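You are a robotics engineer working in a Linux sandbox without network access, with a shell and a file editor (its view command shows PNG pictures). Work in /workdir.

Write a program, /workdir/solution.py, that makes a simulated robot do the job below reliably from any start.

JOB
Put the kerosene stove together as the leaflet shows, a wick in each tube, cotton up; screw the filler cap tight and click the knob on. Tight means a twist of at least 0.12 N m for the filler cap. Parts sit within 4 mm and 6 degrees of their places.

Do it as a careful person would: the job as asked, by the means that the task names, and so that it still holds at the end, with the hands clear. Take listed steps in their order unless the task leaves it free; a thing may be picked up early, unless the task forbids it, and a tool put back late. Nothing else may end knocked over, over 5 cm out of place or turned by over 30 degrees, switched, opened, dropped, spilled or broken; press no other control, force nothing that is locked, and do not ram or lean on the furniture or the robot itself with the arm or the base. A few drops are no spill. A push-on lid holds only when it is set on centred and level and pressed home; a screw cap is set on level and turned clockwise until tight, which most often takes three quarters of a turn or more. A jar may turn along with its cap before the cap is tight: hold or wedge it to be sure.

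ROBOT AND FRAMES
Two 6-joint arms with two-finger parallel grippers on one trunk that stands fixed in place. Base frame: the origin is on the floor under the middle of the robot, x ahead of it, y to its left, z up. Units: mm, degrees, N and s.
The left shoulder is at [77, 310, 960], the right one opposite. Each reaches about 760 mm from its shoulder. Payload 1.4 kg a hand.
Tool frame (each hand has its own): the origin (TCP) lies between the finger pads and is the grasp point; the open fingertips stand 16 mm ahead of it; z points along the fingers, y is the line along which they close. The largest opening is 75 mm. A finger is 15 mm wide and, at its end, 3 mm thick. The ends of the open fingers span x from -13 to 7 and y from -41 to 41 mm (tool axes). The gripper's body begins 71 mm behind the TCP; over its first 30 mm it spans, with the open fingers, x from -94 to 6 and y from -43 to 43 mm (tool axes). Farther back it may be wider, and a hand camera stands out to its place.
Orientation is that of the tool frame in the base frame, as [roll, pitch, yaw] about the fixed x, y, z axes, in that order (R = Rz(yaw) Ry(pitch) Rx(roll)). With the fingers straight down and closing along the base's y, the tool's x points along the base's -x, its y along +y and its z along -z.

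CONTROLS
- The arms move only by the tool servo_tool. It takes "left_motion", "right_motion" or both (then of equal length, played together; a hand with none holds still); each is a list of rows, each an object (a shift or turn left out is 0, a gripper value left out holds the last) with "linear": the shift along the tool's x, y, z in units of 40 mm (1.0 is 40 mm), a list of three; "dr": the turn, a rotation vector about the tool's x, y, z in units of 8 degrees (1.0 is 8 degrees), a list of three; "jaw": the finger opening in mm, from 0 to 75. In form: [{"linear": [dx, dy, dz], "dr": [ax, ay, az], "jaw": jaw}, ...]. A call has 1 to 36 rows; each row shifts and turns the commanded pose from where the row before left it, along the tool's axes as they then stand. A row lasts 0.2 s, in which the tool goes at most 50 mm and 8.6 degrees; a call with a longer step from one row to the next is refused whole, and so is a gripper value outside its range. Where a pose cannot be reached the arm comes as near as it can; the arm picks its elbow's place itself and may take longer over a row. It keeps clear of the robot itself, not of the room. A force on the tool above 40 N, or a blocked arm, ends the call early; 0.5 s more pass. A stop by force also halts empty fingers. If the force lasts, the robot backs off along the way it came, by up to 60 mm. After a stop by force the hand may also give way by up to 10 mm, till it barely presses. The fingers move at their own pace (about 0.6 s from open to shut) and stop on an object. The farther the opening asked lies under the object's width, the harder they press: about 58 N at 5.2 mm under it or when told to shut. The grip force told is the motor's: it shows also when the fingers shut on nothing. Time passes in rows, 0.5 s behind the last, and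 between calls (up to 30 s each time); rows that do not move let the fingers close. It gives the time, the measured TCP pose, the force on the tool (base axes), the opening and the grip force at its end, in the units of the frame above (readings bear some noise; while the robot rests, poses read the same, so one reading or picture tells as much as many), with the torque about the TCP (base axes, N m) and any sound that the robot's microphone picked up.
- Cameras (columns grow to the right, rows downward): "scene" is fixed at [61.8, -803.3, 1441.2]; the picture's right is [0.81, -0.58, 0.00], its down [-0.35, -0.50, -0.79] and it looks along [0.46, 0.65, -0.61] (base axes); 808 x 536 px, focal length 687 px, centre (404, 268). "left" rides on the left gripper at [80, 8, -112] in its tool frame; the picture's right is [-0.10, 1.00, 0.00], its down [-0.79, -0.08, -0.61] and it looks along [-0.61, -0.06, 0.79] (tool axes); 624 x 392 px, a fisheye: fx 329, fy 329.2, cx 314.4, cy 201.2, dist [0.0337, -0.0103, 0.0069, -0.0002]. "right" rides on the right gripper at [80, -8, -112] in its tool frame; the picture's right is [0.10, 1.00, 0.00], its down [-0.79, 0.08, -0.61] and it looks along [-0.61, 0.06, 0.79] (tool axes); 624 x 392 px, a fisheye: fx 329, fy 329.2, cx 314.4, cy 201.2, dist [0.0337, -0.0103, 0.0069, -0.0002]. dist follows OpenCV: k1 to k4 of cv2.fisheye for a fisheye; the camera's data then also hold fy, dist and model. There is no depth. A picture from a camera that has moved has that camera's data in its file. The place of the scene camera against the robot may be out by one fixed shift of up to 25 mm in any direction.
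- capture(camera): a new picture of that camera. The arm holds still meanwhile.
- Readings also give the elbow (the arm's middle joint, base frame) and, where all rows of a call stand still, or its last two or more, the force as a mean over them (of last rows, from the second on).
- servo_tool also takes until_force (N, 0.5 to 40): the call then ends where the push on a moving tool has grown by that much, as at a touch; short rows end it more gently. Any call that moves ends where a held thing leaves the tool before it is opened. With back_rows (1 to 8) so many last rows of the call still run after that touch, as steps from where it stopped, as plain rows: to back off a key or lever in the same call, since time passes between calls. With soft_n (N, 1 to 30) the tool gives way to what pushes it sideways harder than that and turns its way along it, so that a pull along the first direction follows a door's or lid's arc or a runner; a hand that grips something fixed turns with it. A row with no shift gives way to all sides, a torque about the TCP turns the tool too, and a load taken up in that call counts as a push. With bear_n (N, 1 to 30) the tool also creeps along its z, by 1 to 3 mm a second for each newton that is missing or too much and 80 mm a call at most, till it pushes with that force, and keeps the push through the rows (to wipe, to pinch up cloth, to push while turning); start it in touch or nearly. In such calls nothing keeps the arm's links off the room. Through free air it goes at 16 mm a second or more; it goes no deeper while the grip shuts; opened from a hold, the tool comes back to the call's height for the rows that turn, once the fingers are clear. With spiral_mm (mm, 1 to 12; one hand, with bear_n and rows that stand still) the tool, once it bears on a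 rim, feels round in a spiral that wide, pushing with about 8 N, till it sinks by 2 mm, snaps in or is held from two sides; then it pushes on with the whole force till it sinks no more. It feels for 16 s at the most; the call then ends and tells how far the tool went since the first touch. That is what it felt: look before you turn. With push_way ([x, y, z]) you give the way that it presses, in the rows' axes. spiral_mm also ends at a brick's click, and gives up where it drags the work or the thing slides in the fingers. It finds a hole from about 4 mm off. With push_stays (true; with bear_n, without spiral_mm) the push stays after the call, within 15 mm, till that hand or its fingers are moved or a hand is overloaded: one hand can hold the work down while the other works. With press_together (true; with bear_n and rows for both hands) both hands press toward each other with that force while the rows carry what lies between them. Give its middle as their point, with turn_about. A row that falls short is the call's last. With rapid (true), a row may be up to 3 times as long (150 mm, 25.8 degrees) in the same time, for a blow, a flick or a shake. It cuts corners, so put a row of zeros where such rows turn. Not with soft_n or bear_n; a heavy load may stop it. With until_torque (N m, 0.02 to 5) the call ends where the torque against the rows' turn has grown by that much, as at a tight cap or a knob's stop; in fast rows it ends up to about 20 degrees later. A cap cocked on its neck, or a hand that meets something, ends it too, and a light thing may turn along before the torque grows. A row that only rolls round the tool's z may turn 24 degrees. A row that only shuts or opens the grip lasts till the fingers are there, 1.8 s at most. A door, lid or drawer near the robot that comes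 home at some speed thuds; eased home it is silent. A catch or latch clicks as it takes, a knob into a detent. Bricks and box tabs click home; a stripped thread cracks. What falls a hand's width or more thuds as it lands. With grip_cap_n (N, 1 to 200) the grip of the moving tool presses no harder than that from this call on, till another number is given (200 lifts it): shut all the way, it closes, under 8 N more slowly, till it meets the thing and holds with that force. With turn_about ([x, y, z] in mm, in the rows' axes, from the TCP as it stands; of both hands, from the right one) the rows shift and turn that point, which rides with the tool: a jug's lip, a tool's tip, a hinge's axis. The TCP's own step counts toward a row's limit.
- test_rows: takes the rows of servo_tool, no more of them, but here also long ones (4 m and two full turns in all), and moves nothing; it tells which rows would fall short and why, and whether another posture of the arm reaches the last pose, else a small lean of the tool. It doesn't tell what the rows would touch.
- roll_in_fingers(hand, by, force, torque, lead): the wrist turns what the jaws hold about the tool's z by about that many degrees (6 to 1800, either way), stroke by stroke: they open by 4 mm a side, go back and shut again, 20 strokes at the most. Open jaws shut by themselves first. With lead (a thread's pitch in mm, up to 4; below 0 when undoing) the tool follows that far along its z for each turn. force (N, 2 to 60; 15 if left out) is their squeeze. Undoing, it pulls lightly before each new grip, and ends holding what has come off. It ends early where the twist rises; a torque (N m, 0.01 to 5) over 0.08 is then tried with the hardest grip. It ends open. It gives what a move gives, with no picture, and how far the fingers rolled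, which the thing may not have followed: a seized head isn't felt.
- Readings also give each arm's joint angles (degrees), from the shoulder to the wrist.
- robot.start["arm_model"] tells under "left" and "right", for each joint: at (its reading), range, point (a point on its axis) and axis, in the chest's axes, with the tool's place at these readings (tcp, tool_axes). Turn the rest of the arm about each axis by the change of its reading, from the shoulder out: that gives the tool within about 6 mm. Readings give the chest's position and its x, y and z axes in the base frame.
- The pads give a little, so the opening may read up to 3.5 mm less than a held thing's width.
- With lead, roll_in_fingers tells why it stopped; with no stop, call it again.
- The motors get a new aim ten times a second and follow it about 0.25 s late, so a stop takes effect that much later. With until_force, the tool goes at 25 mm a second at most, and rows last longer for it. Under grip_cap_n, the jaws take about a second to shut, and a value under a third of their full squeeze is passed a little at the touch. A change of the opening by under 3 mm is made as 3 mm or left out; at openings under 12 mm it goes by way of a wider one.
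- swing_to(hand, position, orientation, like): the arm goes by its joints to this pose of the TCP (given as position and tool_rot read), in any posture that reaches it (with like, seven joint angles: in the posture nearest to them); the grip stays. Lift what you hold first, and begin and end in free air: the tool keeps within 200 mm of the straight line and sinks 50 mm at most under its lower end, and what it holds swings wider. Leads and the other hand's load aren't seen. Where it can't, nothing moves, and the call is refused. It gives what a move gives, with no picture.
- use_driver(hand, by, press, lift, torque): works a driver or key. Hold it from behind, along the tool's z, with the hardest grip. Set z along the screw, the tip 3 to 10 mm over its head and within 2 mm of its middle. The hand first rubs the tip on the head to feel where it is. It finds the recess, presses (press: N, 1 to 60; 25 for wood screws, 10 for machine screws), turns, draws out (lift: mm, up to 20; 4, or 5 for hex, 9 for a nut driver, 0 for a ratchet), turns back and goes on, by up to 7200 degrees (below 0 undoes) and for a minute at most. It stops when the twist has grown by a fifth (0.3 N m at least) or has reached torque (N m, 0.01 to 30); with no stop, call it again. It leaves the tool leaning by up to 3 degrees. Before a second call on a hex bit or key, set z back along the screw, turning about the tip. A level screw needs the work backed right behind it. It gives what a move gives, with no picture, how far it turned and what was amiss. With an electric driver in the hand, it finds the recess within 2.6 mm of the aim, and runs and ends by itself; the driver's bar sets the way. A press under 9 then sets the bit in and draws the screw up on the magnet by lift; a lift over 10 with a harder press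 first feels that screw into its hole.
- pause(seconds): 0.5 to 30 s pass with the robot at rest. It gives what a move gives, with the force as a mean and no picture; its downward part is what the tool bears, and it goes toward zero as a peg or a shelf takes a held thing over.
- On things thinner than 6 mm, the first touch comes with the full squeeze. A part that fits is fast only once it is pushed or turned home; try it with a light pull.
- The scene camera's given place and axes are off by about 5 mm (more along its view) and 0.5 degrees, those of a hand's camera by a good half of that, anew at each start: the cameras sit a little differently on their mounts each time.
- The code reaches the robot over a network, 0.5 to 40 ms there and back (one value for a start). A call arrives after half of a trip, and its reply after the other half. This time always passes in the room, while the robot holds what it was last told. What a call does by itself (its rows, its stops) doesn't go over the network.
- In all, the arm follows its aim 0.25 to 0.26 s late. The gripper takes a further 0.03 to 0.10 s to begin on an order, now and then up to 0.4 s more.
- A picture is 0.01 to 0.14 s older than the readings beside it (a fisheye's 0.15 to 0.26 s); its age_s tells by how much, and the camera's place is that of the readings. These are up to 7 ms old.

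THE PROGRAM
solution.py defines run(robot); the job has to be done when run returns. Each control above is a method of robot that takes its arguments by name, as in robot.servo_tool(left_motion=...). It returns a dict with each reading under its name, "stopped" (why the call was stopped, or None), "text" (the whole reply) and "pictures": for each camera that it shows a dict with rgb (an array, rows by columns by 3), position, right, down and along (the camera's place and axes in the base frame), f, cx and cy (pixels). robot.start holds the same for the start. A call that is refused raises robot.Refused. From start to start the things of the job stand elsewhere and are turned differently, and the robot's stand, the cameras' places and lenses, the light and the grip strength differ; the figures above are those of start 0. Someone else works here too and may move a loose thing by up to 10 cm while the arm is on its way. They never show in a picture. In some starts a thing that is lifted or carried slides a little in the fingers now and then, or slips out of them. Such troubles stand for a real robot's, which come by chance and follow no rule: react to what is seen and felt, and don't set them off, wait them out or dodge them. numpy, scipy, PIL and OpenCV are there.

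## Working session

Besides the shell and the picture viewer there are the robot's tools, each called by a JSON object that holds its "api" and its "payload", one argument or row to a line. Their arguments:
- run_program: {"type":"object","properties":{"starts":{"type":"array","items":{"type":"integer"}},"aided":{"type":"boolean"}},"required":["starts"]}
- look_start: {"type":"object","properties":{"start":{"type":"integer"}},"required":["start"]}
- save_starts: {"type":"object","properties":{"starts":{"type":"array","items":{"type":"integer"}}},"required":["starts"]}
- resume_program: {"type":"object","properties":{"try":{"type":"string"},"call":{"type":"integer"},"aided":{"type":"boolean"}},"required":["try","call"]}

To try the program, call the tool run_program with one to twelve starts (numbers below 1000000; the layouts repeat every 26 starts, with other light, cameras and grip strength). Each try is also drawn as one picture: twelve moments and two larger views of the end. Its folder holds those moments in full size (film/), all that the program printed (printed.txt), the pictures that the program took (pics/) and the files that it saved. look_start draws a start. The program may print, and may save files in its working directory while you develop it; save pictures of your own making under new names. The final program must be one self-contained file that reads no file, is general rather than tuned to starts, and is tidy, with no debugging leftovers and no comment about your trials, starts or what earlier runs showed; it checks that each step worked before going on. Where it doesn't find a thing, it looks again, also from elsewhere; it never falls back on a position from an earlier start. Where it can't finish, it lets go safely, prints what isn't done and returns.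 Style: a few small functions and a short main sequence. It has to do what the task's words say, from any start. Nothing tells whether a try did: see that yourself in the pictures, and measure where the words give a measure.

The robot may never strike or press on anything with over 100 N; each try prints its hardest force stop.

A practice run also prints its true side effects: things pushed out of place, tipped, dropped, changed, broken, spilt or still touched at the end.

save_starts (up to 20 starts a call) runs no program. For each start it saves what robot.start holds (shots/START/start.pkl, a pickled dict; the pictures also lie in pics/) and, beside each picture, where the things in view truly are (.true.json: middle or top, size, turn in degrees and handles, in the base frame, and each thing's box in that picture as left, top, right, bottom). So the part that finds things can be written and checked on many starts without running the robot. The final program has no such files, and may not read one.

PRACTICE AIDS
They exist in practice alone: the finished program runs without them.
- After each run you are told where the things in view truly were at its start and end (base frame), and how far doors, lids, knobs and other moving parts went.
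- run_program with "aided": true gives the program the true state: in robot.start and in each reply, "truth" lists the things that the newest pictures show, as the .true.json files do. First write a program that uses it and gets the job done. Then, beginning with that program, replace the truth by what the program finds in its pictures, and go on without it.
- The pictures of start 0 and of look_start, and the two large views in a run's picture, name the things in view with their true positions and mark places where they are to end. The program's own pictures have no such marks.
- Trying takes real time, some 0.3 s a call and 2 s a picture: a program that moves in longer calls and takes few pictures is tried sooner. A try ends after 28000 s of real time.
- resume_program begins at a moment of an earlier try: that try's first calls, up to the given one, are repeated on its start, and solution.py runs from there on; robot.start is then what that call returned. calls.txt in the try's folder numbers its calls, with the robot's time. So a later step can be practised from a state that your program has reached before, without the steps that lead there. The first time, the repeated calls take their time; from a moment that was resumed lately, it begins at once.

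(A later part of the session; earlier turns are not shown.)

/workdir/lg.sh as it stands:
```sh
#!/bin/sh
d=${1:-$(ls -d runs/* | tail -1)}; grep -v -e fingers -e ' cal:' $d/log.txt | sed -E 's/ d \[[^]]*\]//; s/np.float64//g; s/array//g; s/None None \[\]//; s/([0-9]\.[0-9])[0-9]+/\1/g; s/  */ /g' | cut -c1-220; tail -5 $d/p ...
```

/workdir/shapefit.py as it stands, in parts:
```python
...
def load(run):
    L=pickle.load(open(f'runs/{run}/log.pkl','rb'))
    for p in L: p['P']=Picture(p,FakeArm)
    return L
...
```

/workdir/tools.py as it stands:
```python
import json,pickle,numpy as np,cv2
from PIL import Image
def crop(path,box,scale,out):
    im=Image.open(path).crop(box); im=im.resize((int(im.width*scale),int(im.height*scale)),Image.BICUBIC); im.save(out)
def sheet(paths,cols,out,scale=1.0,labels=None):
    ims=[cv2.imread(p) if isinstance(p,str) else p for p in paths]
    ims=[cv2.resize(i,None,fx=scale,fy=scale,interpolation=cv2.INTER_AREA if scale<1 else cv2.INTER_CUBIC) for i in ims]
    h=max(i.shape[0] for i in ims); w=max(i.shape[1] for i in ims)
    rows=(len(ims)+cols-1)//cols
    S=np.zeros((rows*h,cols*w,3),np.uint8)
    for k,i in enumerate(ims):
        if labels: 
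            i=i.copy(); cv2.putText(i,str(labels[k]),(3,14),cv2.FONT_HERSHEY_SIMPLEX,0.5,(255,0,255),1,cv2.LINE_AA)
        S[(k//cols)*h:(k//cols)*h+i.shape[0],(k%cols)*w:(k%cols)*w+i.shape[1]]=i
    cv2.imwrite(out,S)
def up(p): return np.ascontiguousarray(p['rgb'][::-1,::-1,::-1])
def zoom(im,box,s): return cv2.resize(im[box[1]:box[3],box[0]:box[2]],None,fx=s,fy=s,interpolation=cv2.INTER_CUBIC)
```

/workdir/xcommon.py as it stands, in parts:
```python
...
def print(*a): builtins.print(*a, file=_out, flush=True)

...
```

View /workdir/start0/pics/000_scene.png

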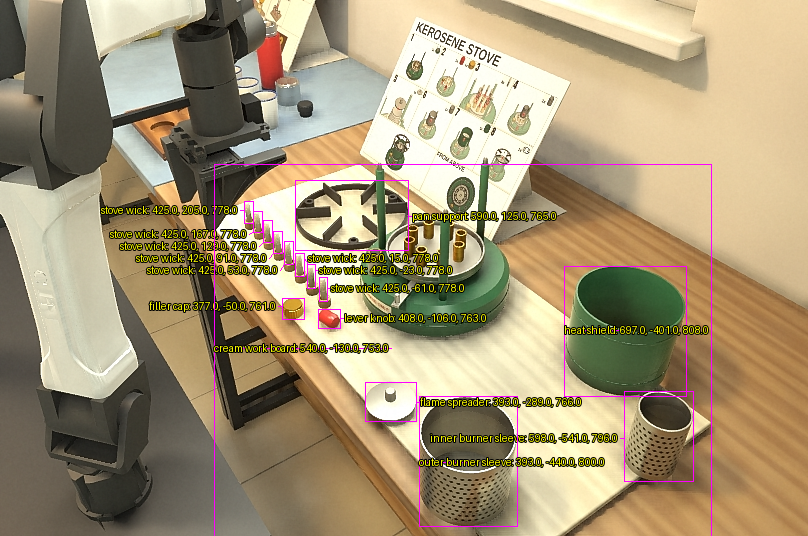

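```bash
cd /workdir && ./lg.sh runs/011_start2 | head -120; python3 -c "
from tools import *
import glob
sheet([f'runs/011_start2/o{k:03d}.jpg' for k in (1,4,5,8,10,11,13,22,25,27,30,34)],3,'v/a.jpg',.5,labels=[1,4,5,8,10,11,13,22,25,27,30,34])"
```

```text
[535. -30. 752.] 8
[ 81.3 7.0 -110.6]
[ 79.2 -6.2 -107.6]
plan inner [(inf), (3.3)] right 8 29 4
pick [-116.5 -409.2 81.3 -13.2 -38.5 -36.4] place [ -2.8 -3.5 156.8 13.9 -38.3 38.2]
 pic4 call18 pick: q 0.8 s 0.9 ['0.5/1.0']
 true [(([0.5, 0.8, 0. ]), 0, (0.1))]
 pic5 call21 down: q 0.8 s 0.6 ['0.3/2.0']
 miss [-0.2 0.3 -0.0 -0.0 -0.0 0.0] true [(([ 0.5, 1.0, -0. ]), 0, (0.0))]
 [grip] call22 p [-117.4 -410.4 81.2] lead [ 0.3 0.5 -0.0] F [-0.5, -0.3, 0.0] T [0.0, -0.0, 0.0] w 57.9 25.2 
 [lift] call23 p [-119.1 -409.6 118.2] lead [ 3. -0.3 5.8] F [-0.8, -0.2, -1.8] T [-0.0, -0.0, 0.0] w 57.9 24.7 
 pic6 call24 lift: q 0.8 s 0.6 ['0.4/1.1']
 slip [-0.1 0.3 -0.7 0.1 -0.4 -0.7] true [(([ 0.7, 0.7, -1.3]), 1, (0.7))]
 pic7 call27 above: q 0.7 s 1.1 ['0.4/1.5']
 slip [ 0.3 -0.1 -0.0 0.2 0.5 -0.0] true [(([-0.6, 1.5, -4.4]), 1, (1.3))]
 pic8 call33 mouth: q 0.7 s 1.4 ['0.3/0.6']
 tip miss [-0.7 0.5 -2.5 -0.1 0.1 0.2] true [(([-0.7 , 1.1, -4.9]), 2, (0.2))]
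 pic9 call39 mid: q 0.7 s 1.2 ['0.4/0.7']
 tip miss [ 0.7 -0.2 -0.6 -0.0 0.0 -0.1 ] true [(([-0.1 , 1.2, -4.8]), 3, (0.1))]
 [in] call44 p [ -2.3 -3.2 174.2] lead [ 0.7 1.3 -2.5] F [0.3, -0.3, 0.4] T [-0.0, 0.0, 0.0] w 57.3 25.4 
 h [ 0.7 0.7 17.9 0.1 -0.2 -0.0]
 [seat] call45 p [ 0.1 -2.8 160.5 ] lead [-0.7 -1.1 -9.7] F [0.8, 0.7, 3.4] T [-0.1, 0.1, 0.0] w 57.3 25.1 
 h [ 4.1 1.9 4.2 0.6 -0.9 0.0]
 pic10 call46 seat: q 0.7 s 1.7 ['0.3/1.0']
 true [(([-0.8, 0.5, -4.6]), 1, (1.2))]
 [open] call47 p [ -1.2 -1.2 161.8] lead [ -0.2 -1.7 -10.1] F [-0.7, 0.6, 0.7] T [-0.0, 0.0, 0.0] w 70.2 0.1 
 pic11 call49 left: q 0.7 s 1.6 ['0.6/2.8']
 rests [ 2.1 1.7 74.5 -0.3 0.4 0.0] true [(([-0.4, 0.9, 0.5 ]), 0, (0.5))]
plan flame [(5.7), (6.4)] left 23 27 35
pick [-185.4 -165.3 29.3 -20.7 -67.8 -29.6] place [ -6.3 -0.0 184.8 -6.1 -69.8 -8.7]
 pic12 call53 pick: q 0.5 s 2.0 ['0.7/5.7']
MOVED flame [-5.2 1.5 0. ]
plan flame [(5.7), (6.4)] left 23 27 35
pick [-185.4 -165.3 29.3 -20.7 -67.9 -29.6] place [ -5.7 0.0 184.8 -6.0 -69.8 -8.5]
 pic13 call55 pick: q 0.5 s 1.4 ['0.7/3.5']
MOVED flame [-6.3 1.8 0. ]
plan flame [(5.7), (6.4)] left 23 27 35
pick [-185.5 -165.3 29.3 -20.6 -67.9 -29.6] place [ -5.3 0.1 184.8 -5.9 -69.8 -8.5]
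 pic14 call57 pick: q 0.5 s 1.0 ['0.7/3.2']
MOVED flame [-6.0 1.5 0. ]
plan flame [(5.7), (6.4)] left 23 27 35
pick [-185.4 -165.3 29.3 -20.6 -67.9 -29.6] place [ -4.9 0.2 184.8 -5.9 -69.8 -8.4]
 pic15 call59 pick: q 0.5 s 1.1 ['0.7/2.8']
MOVED flame [-5.7 1.1 0. ]
plan flame [(5.7), (6.4)] left 23 27 35
pick [-185.4 -165.3 29.3 -20.6 -67.8 -29.6] place [ -4.4 0.2 184.8 -5.8 -69.8 -8.3]
 pic16 call61 pick: q 0.5 s 1.2 ['0.7/2.7']
MOVED flame [-5.5 0.7 0. ]
plan flame [(5.7), (6.4)] left 23 27 35
pick [-185.4 -165.3 29.4 -20.6 -67.8 -29.6] place [ -3.9 0.3 184.8 -5.8 -69.8 -8.3]
 pic17 call63 pick: q 0.5 s 1.3 ['0.7/2.6']
MOVED flame [-5.3 0.5 0. ]
plan flame [(5.7), (6.4)] left 23 27 35
pick [-185.4 -165.3 29.4 -20.6 -67.7 -29.6] place [ -3.4 0.4 184.8 -5.7 -69.8 -8.2]
 pic18 call65 pick: q 0.5 s 1.3 ['0.7/2.5']
MOVED flame [-5.4 0.3 0. ]
plan flame [(5.7), (6.4)] left 23 27 35
pick [-185.4 -165.3 29.4 -20.6 -67.7 -29.6] place [ -2.8 0.4 184.8 -5.7 -69.8 -8.2]
 pic19 call67 pick: q 0.5 s 1.1 ['0.7/2.4']
MOVED flame [-5.2 0.2 0. ]
plan flame [(5.7), (6.4)] left 23 27 35
pick [-185.4 -165.3 29.4 -20.6 -67.7 -29.6] place [ -2.3 0.4 184.8 -5.7 -69.8 -8.1]
 pic20 call69 pick: q 0.5 s 1.0 ['0.7/2.4']
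MOVED flame [-5.2 0.1 0. ]
plan flame [(5.7), (6.4)] left 23 27 35
pick [-185.4 -165.3 29.4 -20.6 -67.7 -29.6] place [ -1.9 0.3 184.8 -5.7 -69.8 -8.1]
 pic21 call71 pick: q 0.5 s 1.0 ['0.7/2.3']
 true [(([-4.9, -0.0, 0. ]), 0, (0.1))]
 pic22 call77 down: q 0.6 s 0.5 ['0.8/2.7']
 miss [ 2.2 2.4 -0.2 0.1 0.0 0.1] true [(([-3.9, -0.9, 0. ]), 0, (0.5))]
 [grip] call78 p [-180.6 -167.7 31.3] lead [-0.1 0.5 -0.6] F [0.2, -0.1, -0.2] T [0.0, -0.0, 0.0] w 12.6 25.8 
 [lift] call79 p [-179.3 -166.5 67.6] lead [0. 0. 0.] F [0.3, 1.1, -0.9] T [-0.0, -0.0, 0.0] w 0.0 0.0 stopped in row 5 (left hand): the held thing left the tool; the commanded pose is now the measured one None ['stopped
 pic23 call80 lift: q 0.4 s 6.0 ['0.2/0.9']
 slip [ 0. 0. 0. -0. -0. 0.] true [(([ -3.0, -0. , -31.6]), 0, (0.7))]
 pic24 call83 above: q 0.7 s 4.2 ['0.2/0.5']
 slip [ 0. 0. 0. -0. -0. 0.] true []
 pic25 call89 mouth: q 0.7 s 2.3 ['0.1/1.0']
 tip miss [-0.3 0.1 3.7 -0.1 -0.2 0.2] true []
 [seat] call90 p [ 0.5 -1.0 185.4] lead [ 0.0 0.9 -4.3] F [0.5, -0.5, 0.5] T [0.0, 0.0, 0.0] w 0.0 0.0 
 h [-0.2 -0.6 -1.3 0.0 -0.1 -0.0]
 pic26 call91 seat: q 0.6 s 1.3 ['0.3/1.9']
 true []
 [open] call92 p [ 0.3 -1.3 185.6] lead [ 0.1 1.0 -3.7] F [-0.3, 0.8, 0.1] T [-0.0, -0.0, 0.0] w 25.9 0.0 
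 pic27 call94 left: q 0.7 s 1.3 ['0.5/1.9']
 rests [ 4.7 -0.3 152.5 0.4 0.9 -0.3] true []
plan outer [(inf), (5.0)] right 10 5 5
pick [-100.3 -242.6 91.3 -13.9 -38.3 -38.3] place [-37.4 28.6 166.8 17.2 -37.4 47.4]
 pic28 call97 pick: q 0.7 s 2.5 ['0.6/1.6']
 true [(([-0.2 , 1.6, 0. ]), 0, (0.3))]
 pic29 call103 down: q 0.7 s 1.0 ['0.4/1.6']
 miss [-1.3 0.3 0.2 -0.2 -0.0 0.1] true [(([-0.2, 1.5, 0. ]), 0, (0.3))]
 [grip] call104 p [-100.6 -243.8 90.6] lead [ 0.1 0.3 -1.3] F [0.2, 0.4, 0.4] T [0.0, 0.0, 0.0] w 2.7 42.5 
 [lift] call105 p [-103.1 -243.3 127.2] lead [3.5 0.7 4.8] F [-0.9, -0.5, -1.6] T [0.0, -0.0, -0.0] w 2.7 42.8 
 pic30 call106 lift: q 0.7 s 0.7 ['0.5/2.1']
 slip [ 0.3 0.9 -0.6 0.4 -0.0 0.9] true [(([-0.6 , 1.3, -0.6]), 0, (0.4))]
 pic31 call109 above: q 0.8 s 2.4 ['0.7/1.0']
 slip [-0.0 0.0 -0.2 0.1 0.1 0.2] true [(([-2.5, 2.7 , 0.0]), 1, (1.4))]
 pic32 call115 mouth: q 0.8 s 1.4 ['0.7/0.6']
 tip miss [-1.7 0.6 -2.0 -0.0 0.1 0.0] true [(([-2.8, 2.5, -0.4]), 0, (0.1))]
 pic33 call120 mouth: q 0.8 s 1.3 ['0.7/0.6']
 tip miss [ 0.9 0.8 -0.0 -0.0 -0.0 0.0] true [(([-2.1, 2.5, -0.4]), 0, (0.1))]
 pic34 call125 mouth: q 0.8 s 1.0 ['0.7/0.7']
 tip miss [ 0.1 -0.0 0.2 0.1 -0.0 -0.0] true [(([-2.4, 2.7, -0.7]), 0, (0.2))]
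 pic35 call130 mid: q 0.8 s 2.5 ['0.6/0.8']
 tip miss [ 0.6 -1.0 -0.4 -0.1 0.0 -0.0] true [(([-2.3, 1.1, -0.0]), 0, (0.2))]
 [in] call135 p [-40.6 28.3 183.4 ] lead [2.9 1.4 2.9] F [-0.5, 1.2, 0.0] T [0.0, 0.0, -0.0] w 2.7 42.3 
 h [-0.4 0.8 17.6 0.1 -0.1 0.1]
 [seat] call136 p [-39.3 26.7 166.0] lead [ 3.2 0.4 -0.9] F [-0.8, -0.3, 1.1] T [-0.1, 0.1, -0.0] w 2.7 42.1 
 h [ 1.1 -1.1 0.6 0.0 -0.4 -0.2]
 pic36 call137 seat: q 0.8 s 2.2 ['0.7/0.7']
 true [(([-1.1, 1.5 , -0.0]), 1, (0.3))]
 [open] call138 p [-40.1 25.3 166.0] lead [ 2.9 0.9 -1.0] F [-1.3, -1.0, 0.3] T [0.0, 0.0, -0.0] w 13.8 0.1 
 pic37 call140 left: q 0.8 s 1.6 ['0.7/1.1']
 rests [ 1.7 -2.8 74.8 0.1 -0.0 0.0] true [(([-1.6, 0.9, 0.1]), 0, (0.2))]
plan heat [(inf), (4.6)] right 11 4 5
pick [ 91.2 -168.8 106.5 6.1 -49.7 13.1 ] place [-55.1 38.3 182. 21.8 -46.7 46.7]
 pic38 call142 pick: q 0.7 s 1.1 ['0.7/2.5']
 true [(([-1.6, 2.1, 0. ]), 0, (0.1))]
 pic39 call146 down: q 0.6 s 1.4 ['0.6/2.5']
 miss [-0.1 1.9 -0.6 -0. -0.0 -0.1] true [(([-2.4, 1.6, 0. ]), 0, (0.2))]
```

View /workdir/v/a.jpg

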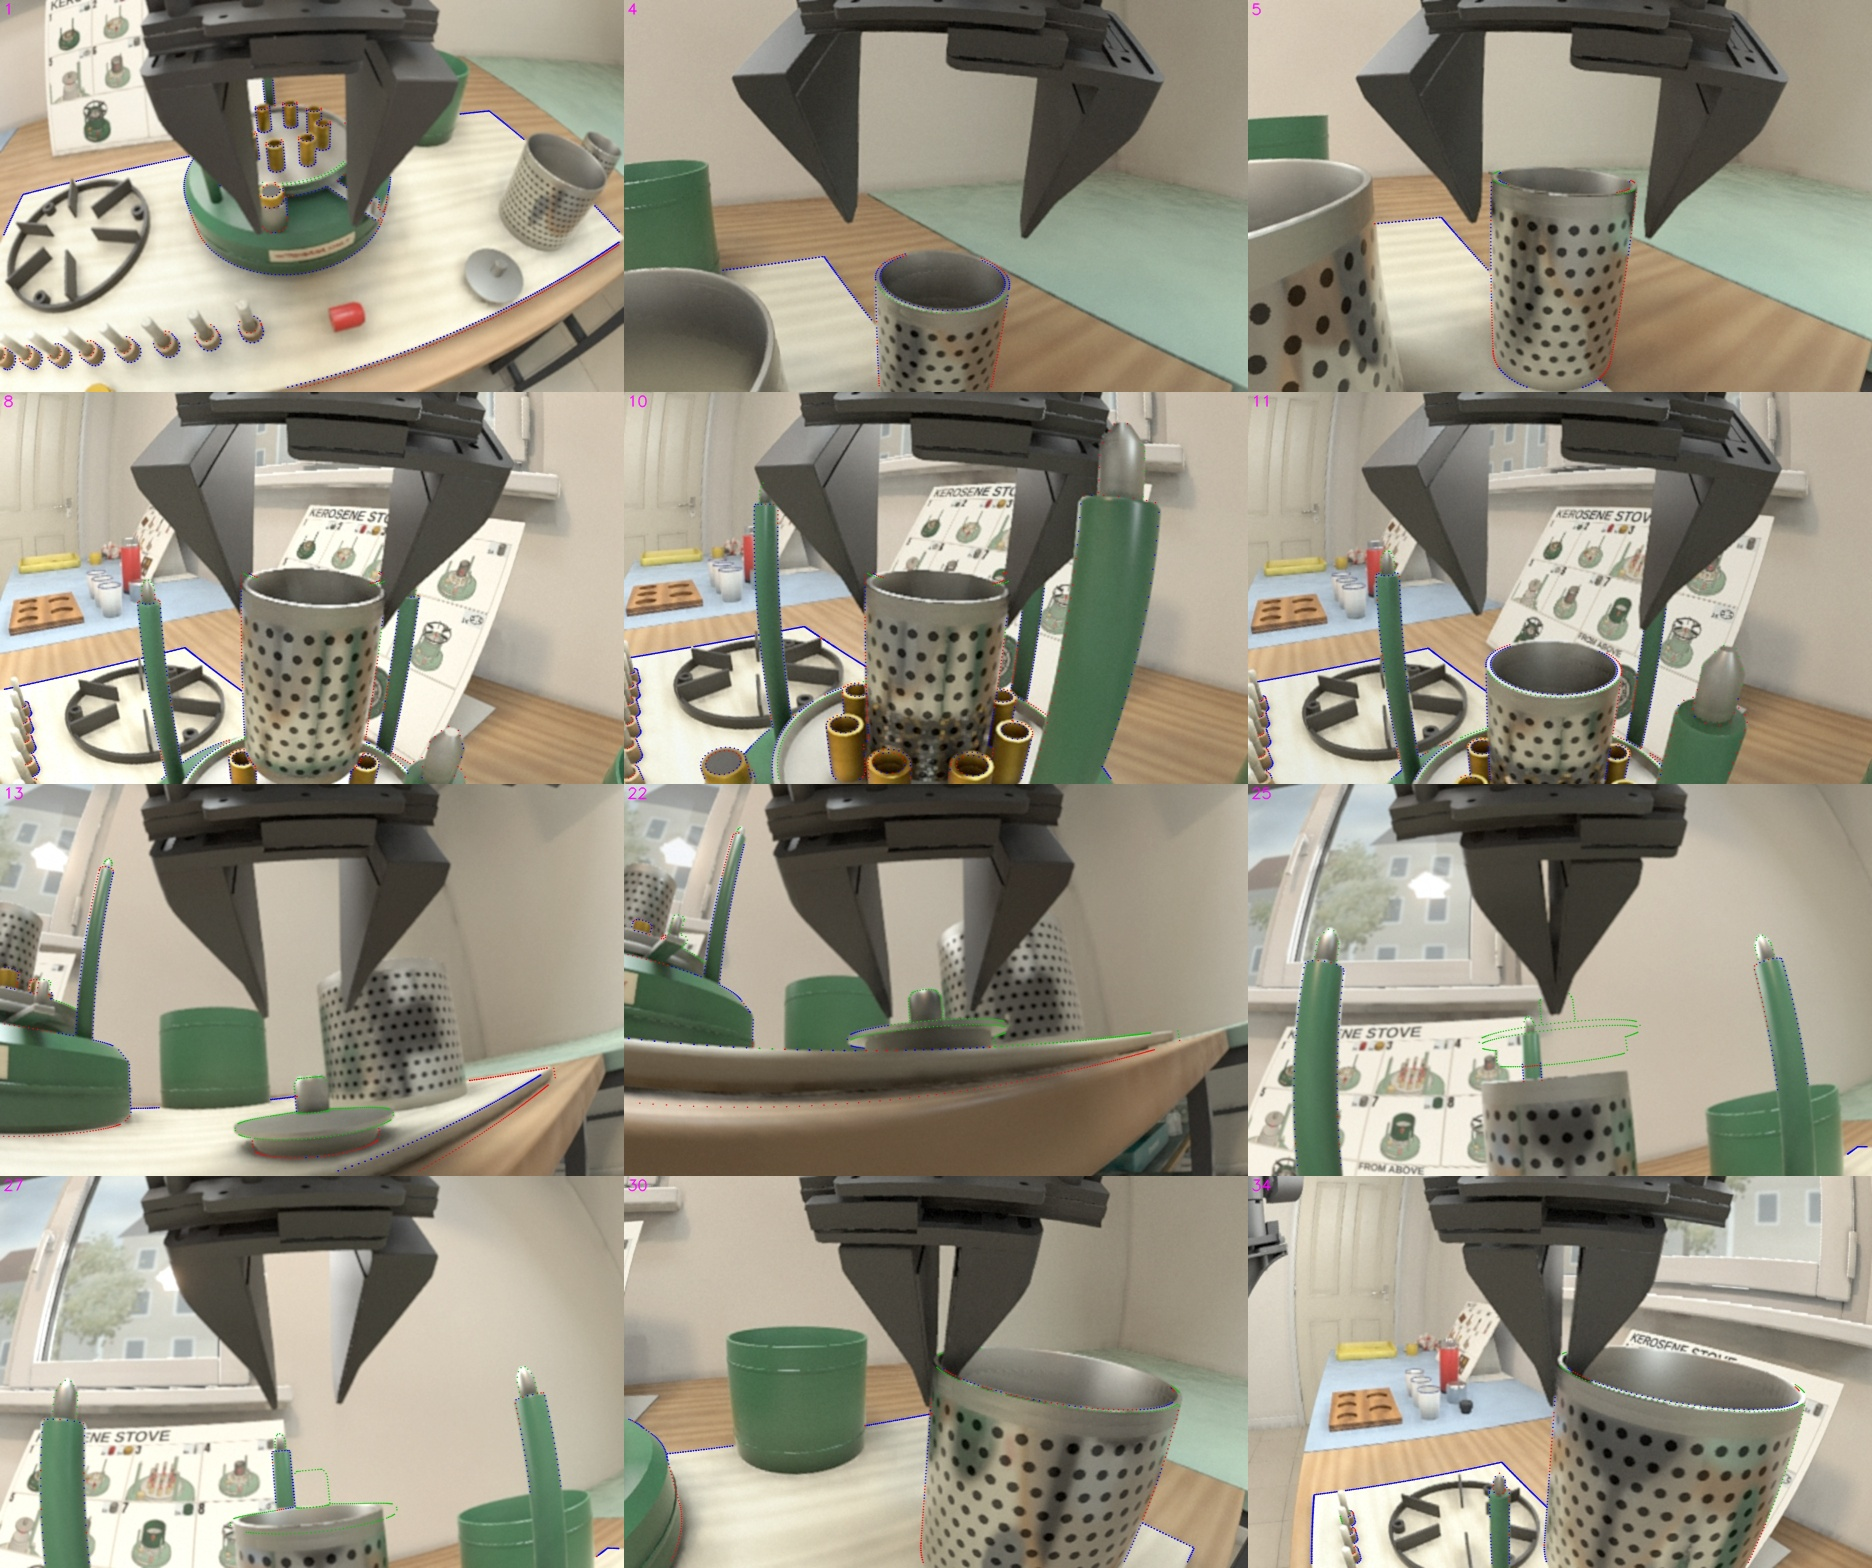

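```bash
cd /workdir && python3 -c "
from tools import *
ims=[];lab=[]
for s in (0,1,3,4,9,12,14,19,22,25):
    st=pickle.load(open(f'shots/{s}/start.pkl','rb'))
    print(s,st['left_position'],st['left_tool_rot'],st['right_position'],st['right_tool_rot'],{k:v for k,v in st['pictures']['scene'].items() if k!='rgb'})
    ims+=[up(st['pictures']['left']),up(st['pictures']['right']),cv2.resize(st['pictures']['scene']['rgb'][...,::-1],(591,392))];lab+=[s]*3
sheet(ims,6,'v/a.jpg',.53,lab)"
```

```text
0 [270.7, 449.4, 1019.0] [179.1, 0.1, -179.8] [253.1, -103.8, 1020.2] [-180.0, 0.2, -179.8] {'position': array([  61.8, -803.3, 1441.2]), 'right': array([ 0.8138, -0.5812,  0.    ]), 'down': array([-0.3538, -0.4953, -0.7934]), 'along': array([ 0.4611,  0.6457, -0.6087]), 'f': 687.3, 'cx': 404.0, 'cy': 268.0, 'age_s': 0.03}
1 [268.1, 289.7, 996.0] [179.8, -0.1, -180.0] [271.5, -20.5, 997.3] [179.7, -0.1, -179.7] {'position': array([  79.5, 1080.8, 1562.3]), 'right': array([-0.9372, -0.3487,  0.    ]), 'down': array([-0.1994,  0.5361, -0.8203]), 'along': array([ 0.286 , -0.7688, -0.572 ]), 'f': 736.3, 'cx': 404.0, 'cy': 268.0, 'age_s': 0.035}
3 [315.9, 235.5, 997.4] [-179.7, 0.0, 180.0] [269.1, -45.4, 996.8] [-180.0, 0.0, -179.7] {'position': array([ -38.2,  -57.6, 2084.1]), 'right': array([-0.0294, -0.9996,  0.    ]), 'down': array([-0.928 ,  0.0272, -0.3715]), 'along': array([ 0.3714, -0.0109, -0.9284]), 'f': 736.3, 'cx': 404.0, 'cy': 268.0, 'age_s': 0.083}
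4 [270.8, 41.1, 997.4] [-179.9, 0.3, 179.8] [317.4, -230.5, 1023.1] [-179.9, -0.9, -180.0] {'position': array([ 276.1, -981.2, 1412.3]), 'right': array([ 0.9908, -0.135 ,  0.    ]), 'down': array([-0.0857, -0.6292, -0.7725]), 'along': array([ 0.1043,  0.7654, -0.635 ]), 'f': 580.4, 'cx': 404.0, 'cy': 268.0, 'age_s': 0.131}
9 [272.1, 446.5, 996.2] [179.6, 0.4, -179.8] [251.1, -476.1, 996.2] [-179.3, 0.0, 179.8] {'position': array([ 268.5,  509.5, 1732.9]), 'right': array([-0.9456, -0.3254,  0.    ]), 'down': array([-0.2651,  0.7705, -0.5797]), 'along': array([ 0.1886, -0.5481, -0.8148]), 'f': 573.3, 'cx': 404.0, 'cy': 268.0, 'age_s': 0.041}
12 [273.6, 354.0, 996.7] [-179.8, 0.1, 179.5] [273.2, -16.4, 996.8] [180.0, 0.3, -179.7] {'position': array([-227.5, 1156.6, 2117.6]), 'right': array([-0.8532, -0.5216,  0.    ]), 'down': array([-0.3807,  0.6228, -0.6835]), 'along': array([ 0.3565, -0.5832, -0.7299]), 'f': 736.3, 'cx': 404.0, 'cy': 268.0, 'age_s': 0.111}
14 [248.7, 113.4, 1025.1] [-179.1, 0.4, -180.0] [266.1, -65.1, 997.0] [-180.0, 0.3, -179.7] {'position': array([ 112. ,  699.4, 1490.3]), 'right': array([-0.9208, -0.39  ,  0.    ]), 'down': array([-0.2668,  0.63  , -0.7294]), 'along': array([ 0.2845, -0.6716, -0.6841]), 'f': 736.3, 'cx': 404.0, 'cy': 268.0, 'age_s': 0.035}
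19 [243.2, 122.8, 1031.4] [-179.9, -0.2, 179.8] [261.6, -79.9, 996.8] [-179.8, 0.2, -179.7] {'position': array([ 171.3,  957. , 1724.5]), 'right': array([-0.9753, -0.2208,  0.    ]), 'down': array([-0.1463,  0.6462, -0.7491]), 'along': array([ 0.1654, -0.7306, -0.6625]), 'f': 736.3, 'cx': 404.0, 'cy': 268.0, 'age_s': 0.043}
22 [293.9, 158.0, 997.2] [-179.7, 0.0, 179.9] [274.6, -446.1, 1015.6] [-179.0, 0.4, 179.8] {'position': array([ 303.9, -732.7, 1712.1]), 'right': array([ 0.9572, -0.2894,  0.    ]), 'down': array([-0.2372, -0.7848, -0.5725]), 'along': array([ 0.1657,  0.548 , -0.8199]), 'f': 534.7, 'cx': 404.0, 'cy': 268.0, 'age_s': 0.031}
25 [262.0, 80.0, 997.3] [180.0, 0.2, 179.8] [241.9, -484.9, 995.7] [-179.2, 0.0, 179.9] {'position': array([ -14.3, 1250.9, 1841.4]), 'right': array([-0.9622, -0.2724,  0.    ]), 'down': array([-0.1522,  0.5376, -0.8293]), 'along': array([ 0.2259, -0.798 , -0.5588]), 'f': 736.3, 'cx': 404.0, 'cy': 268.0, 'age_s': 0.098}
```

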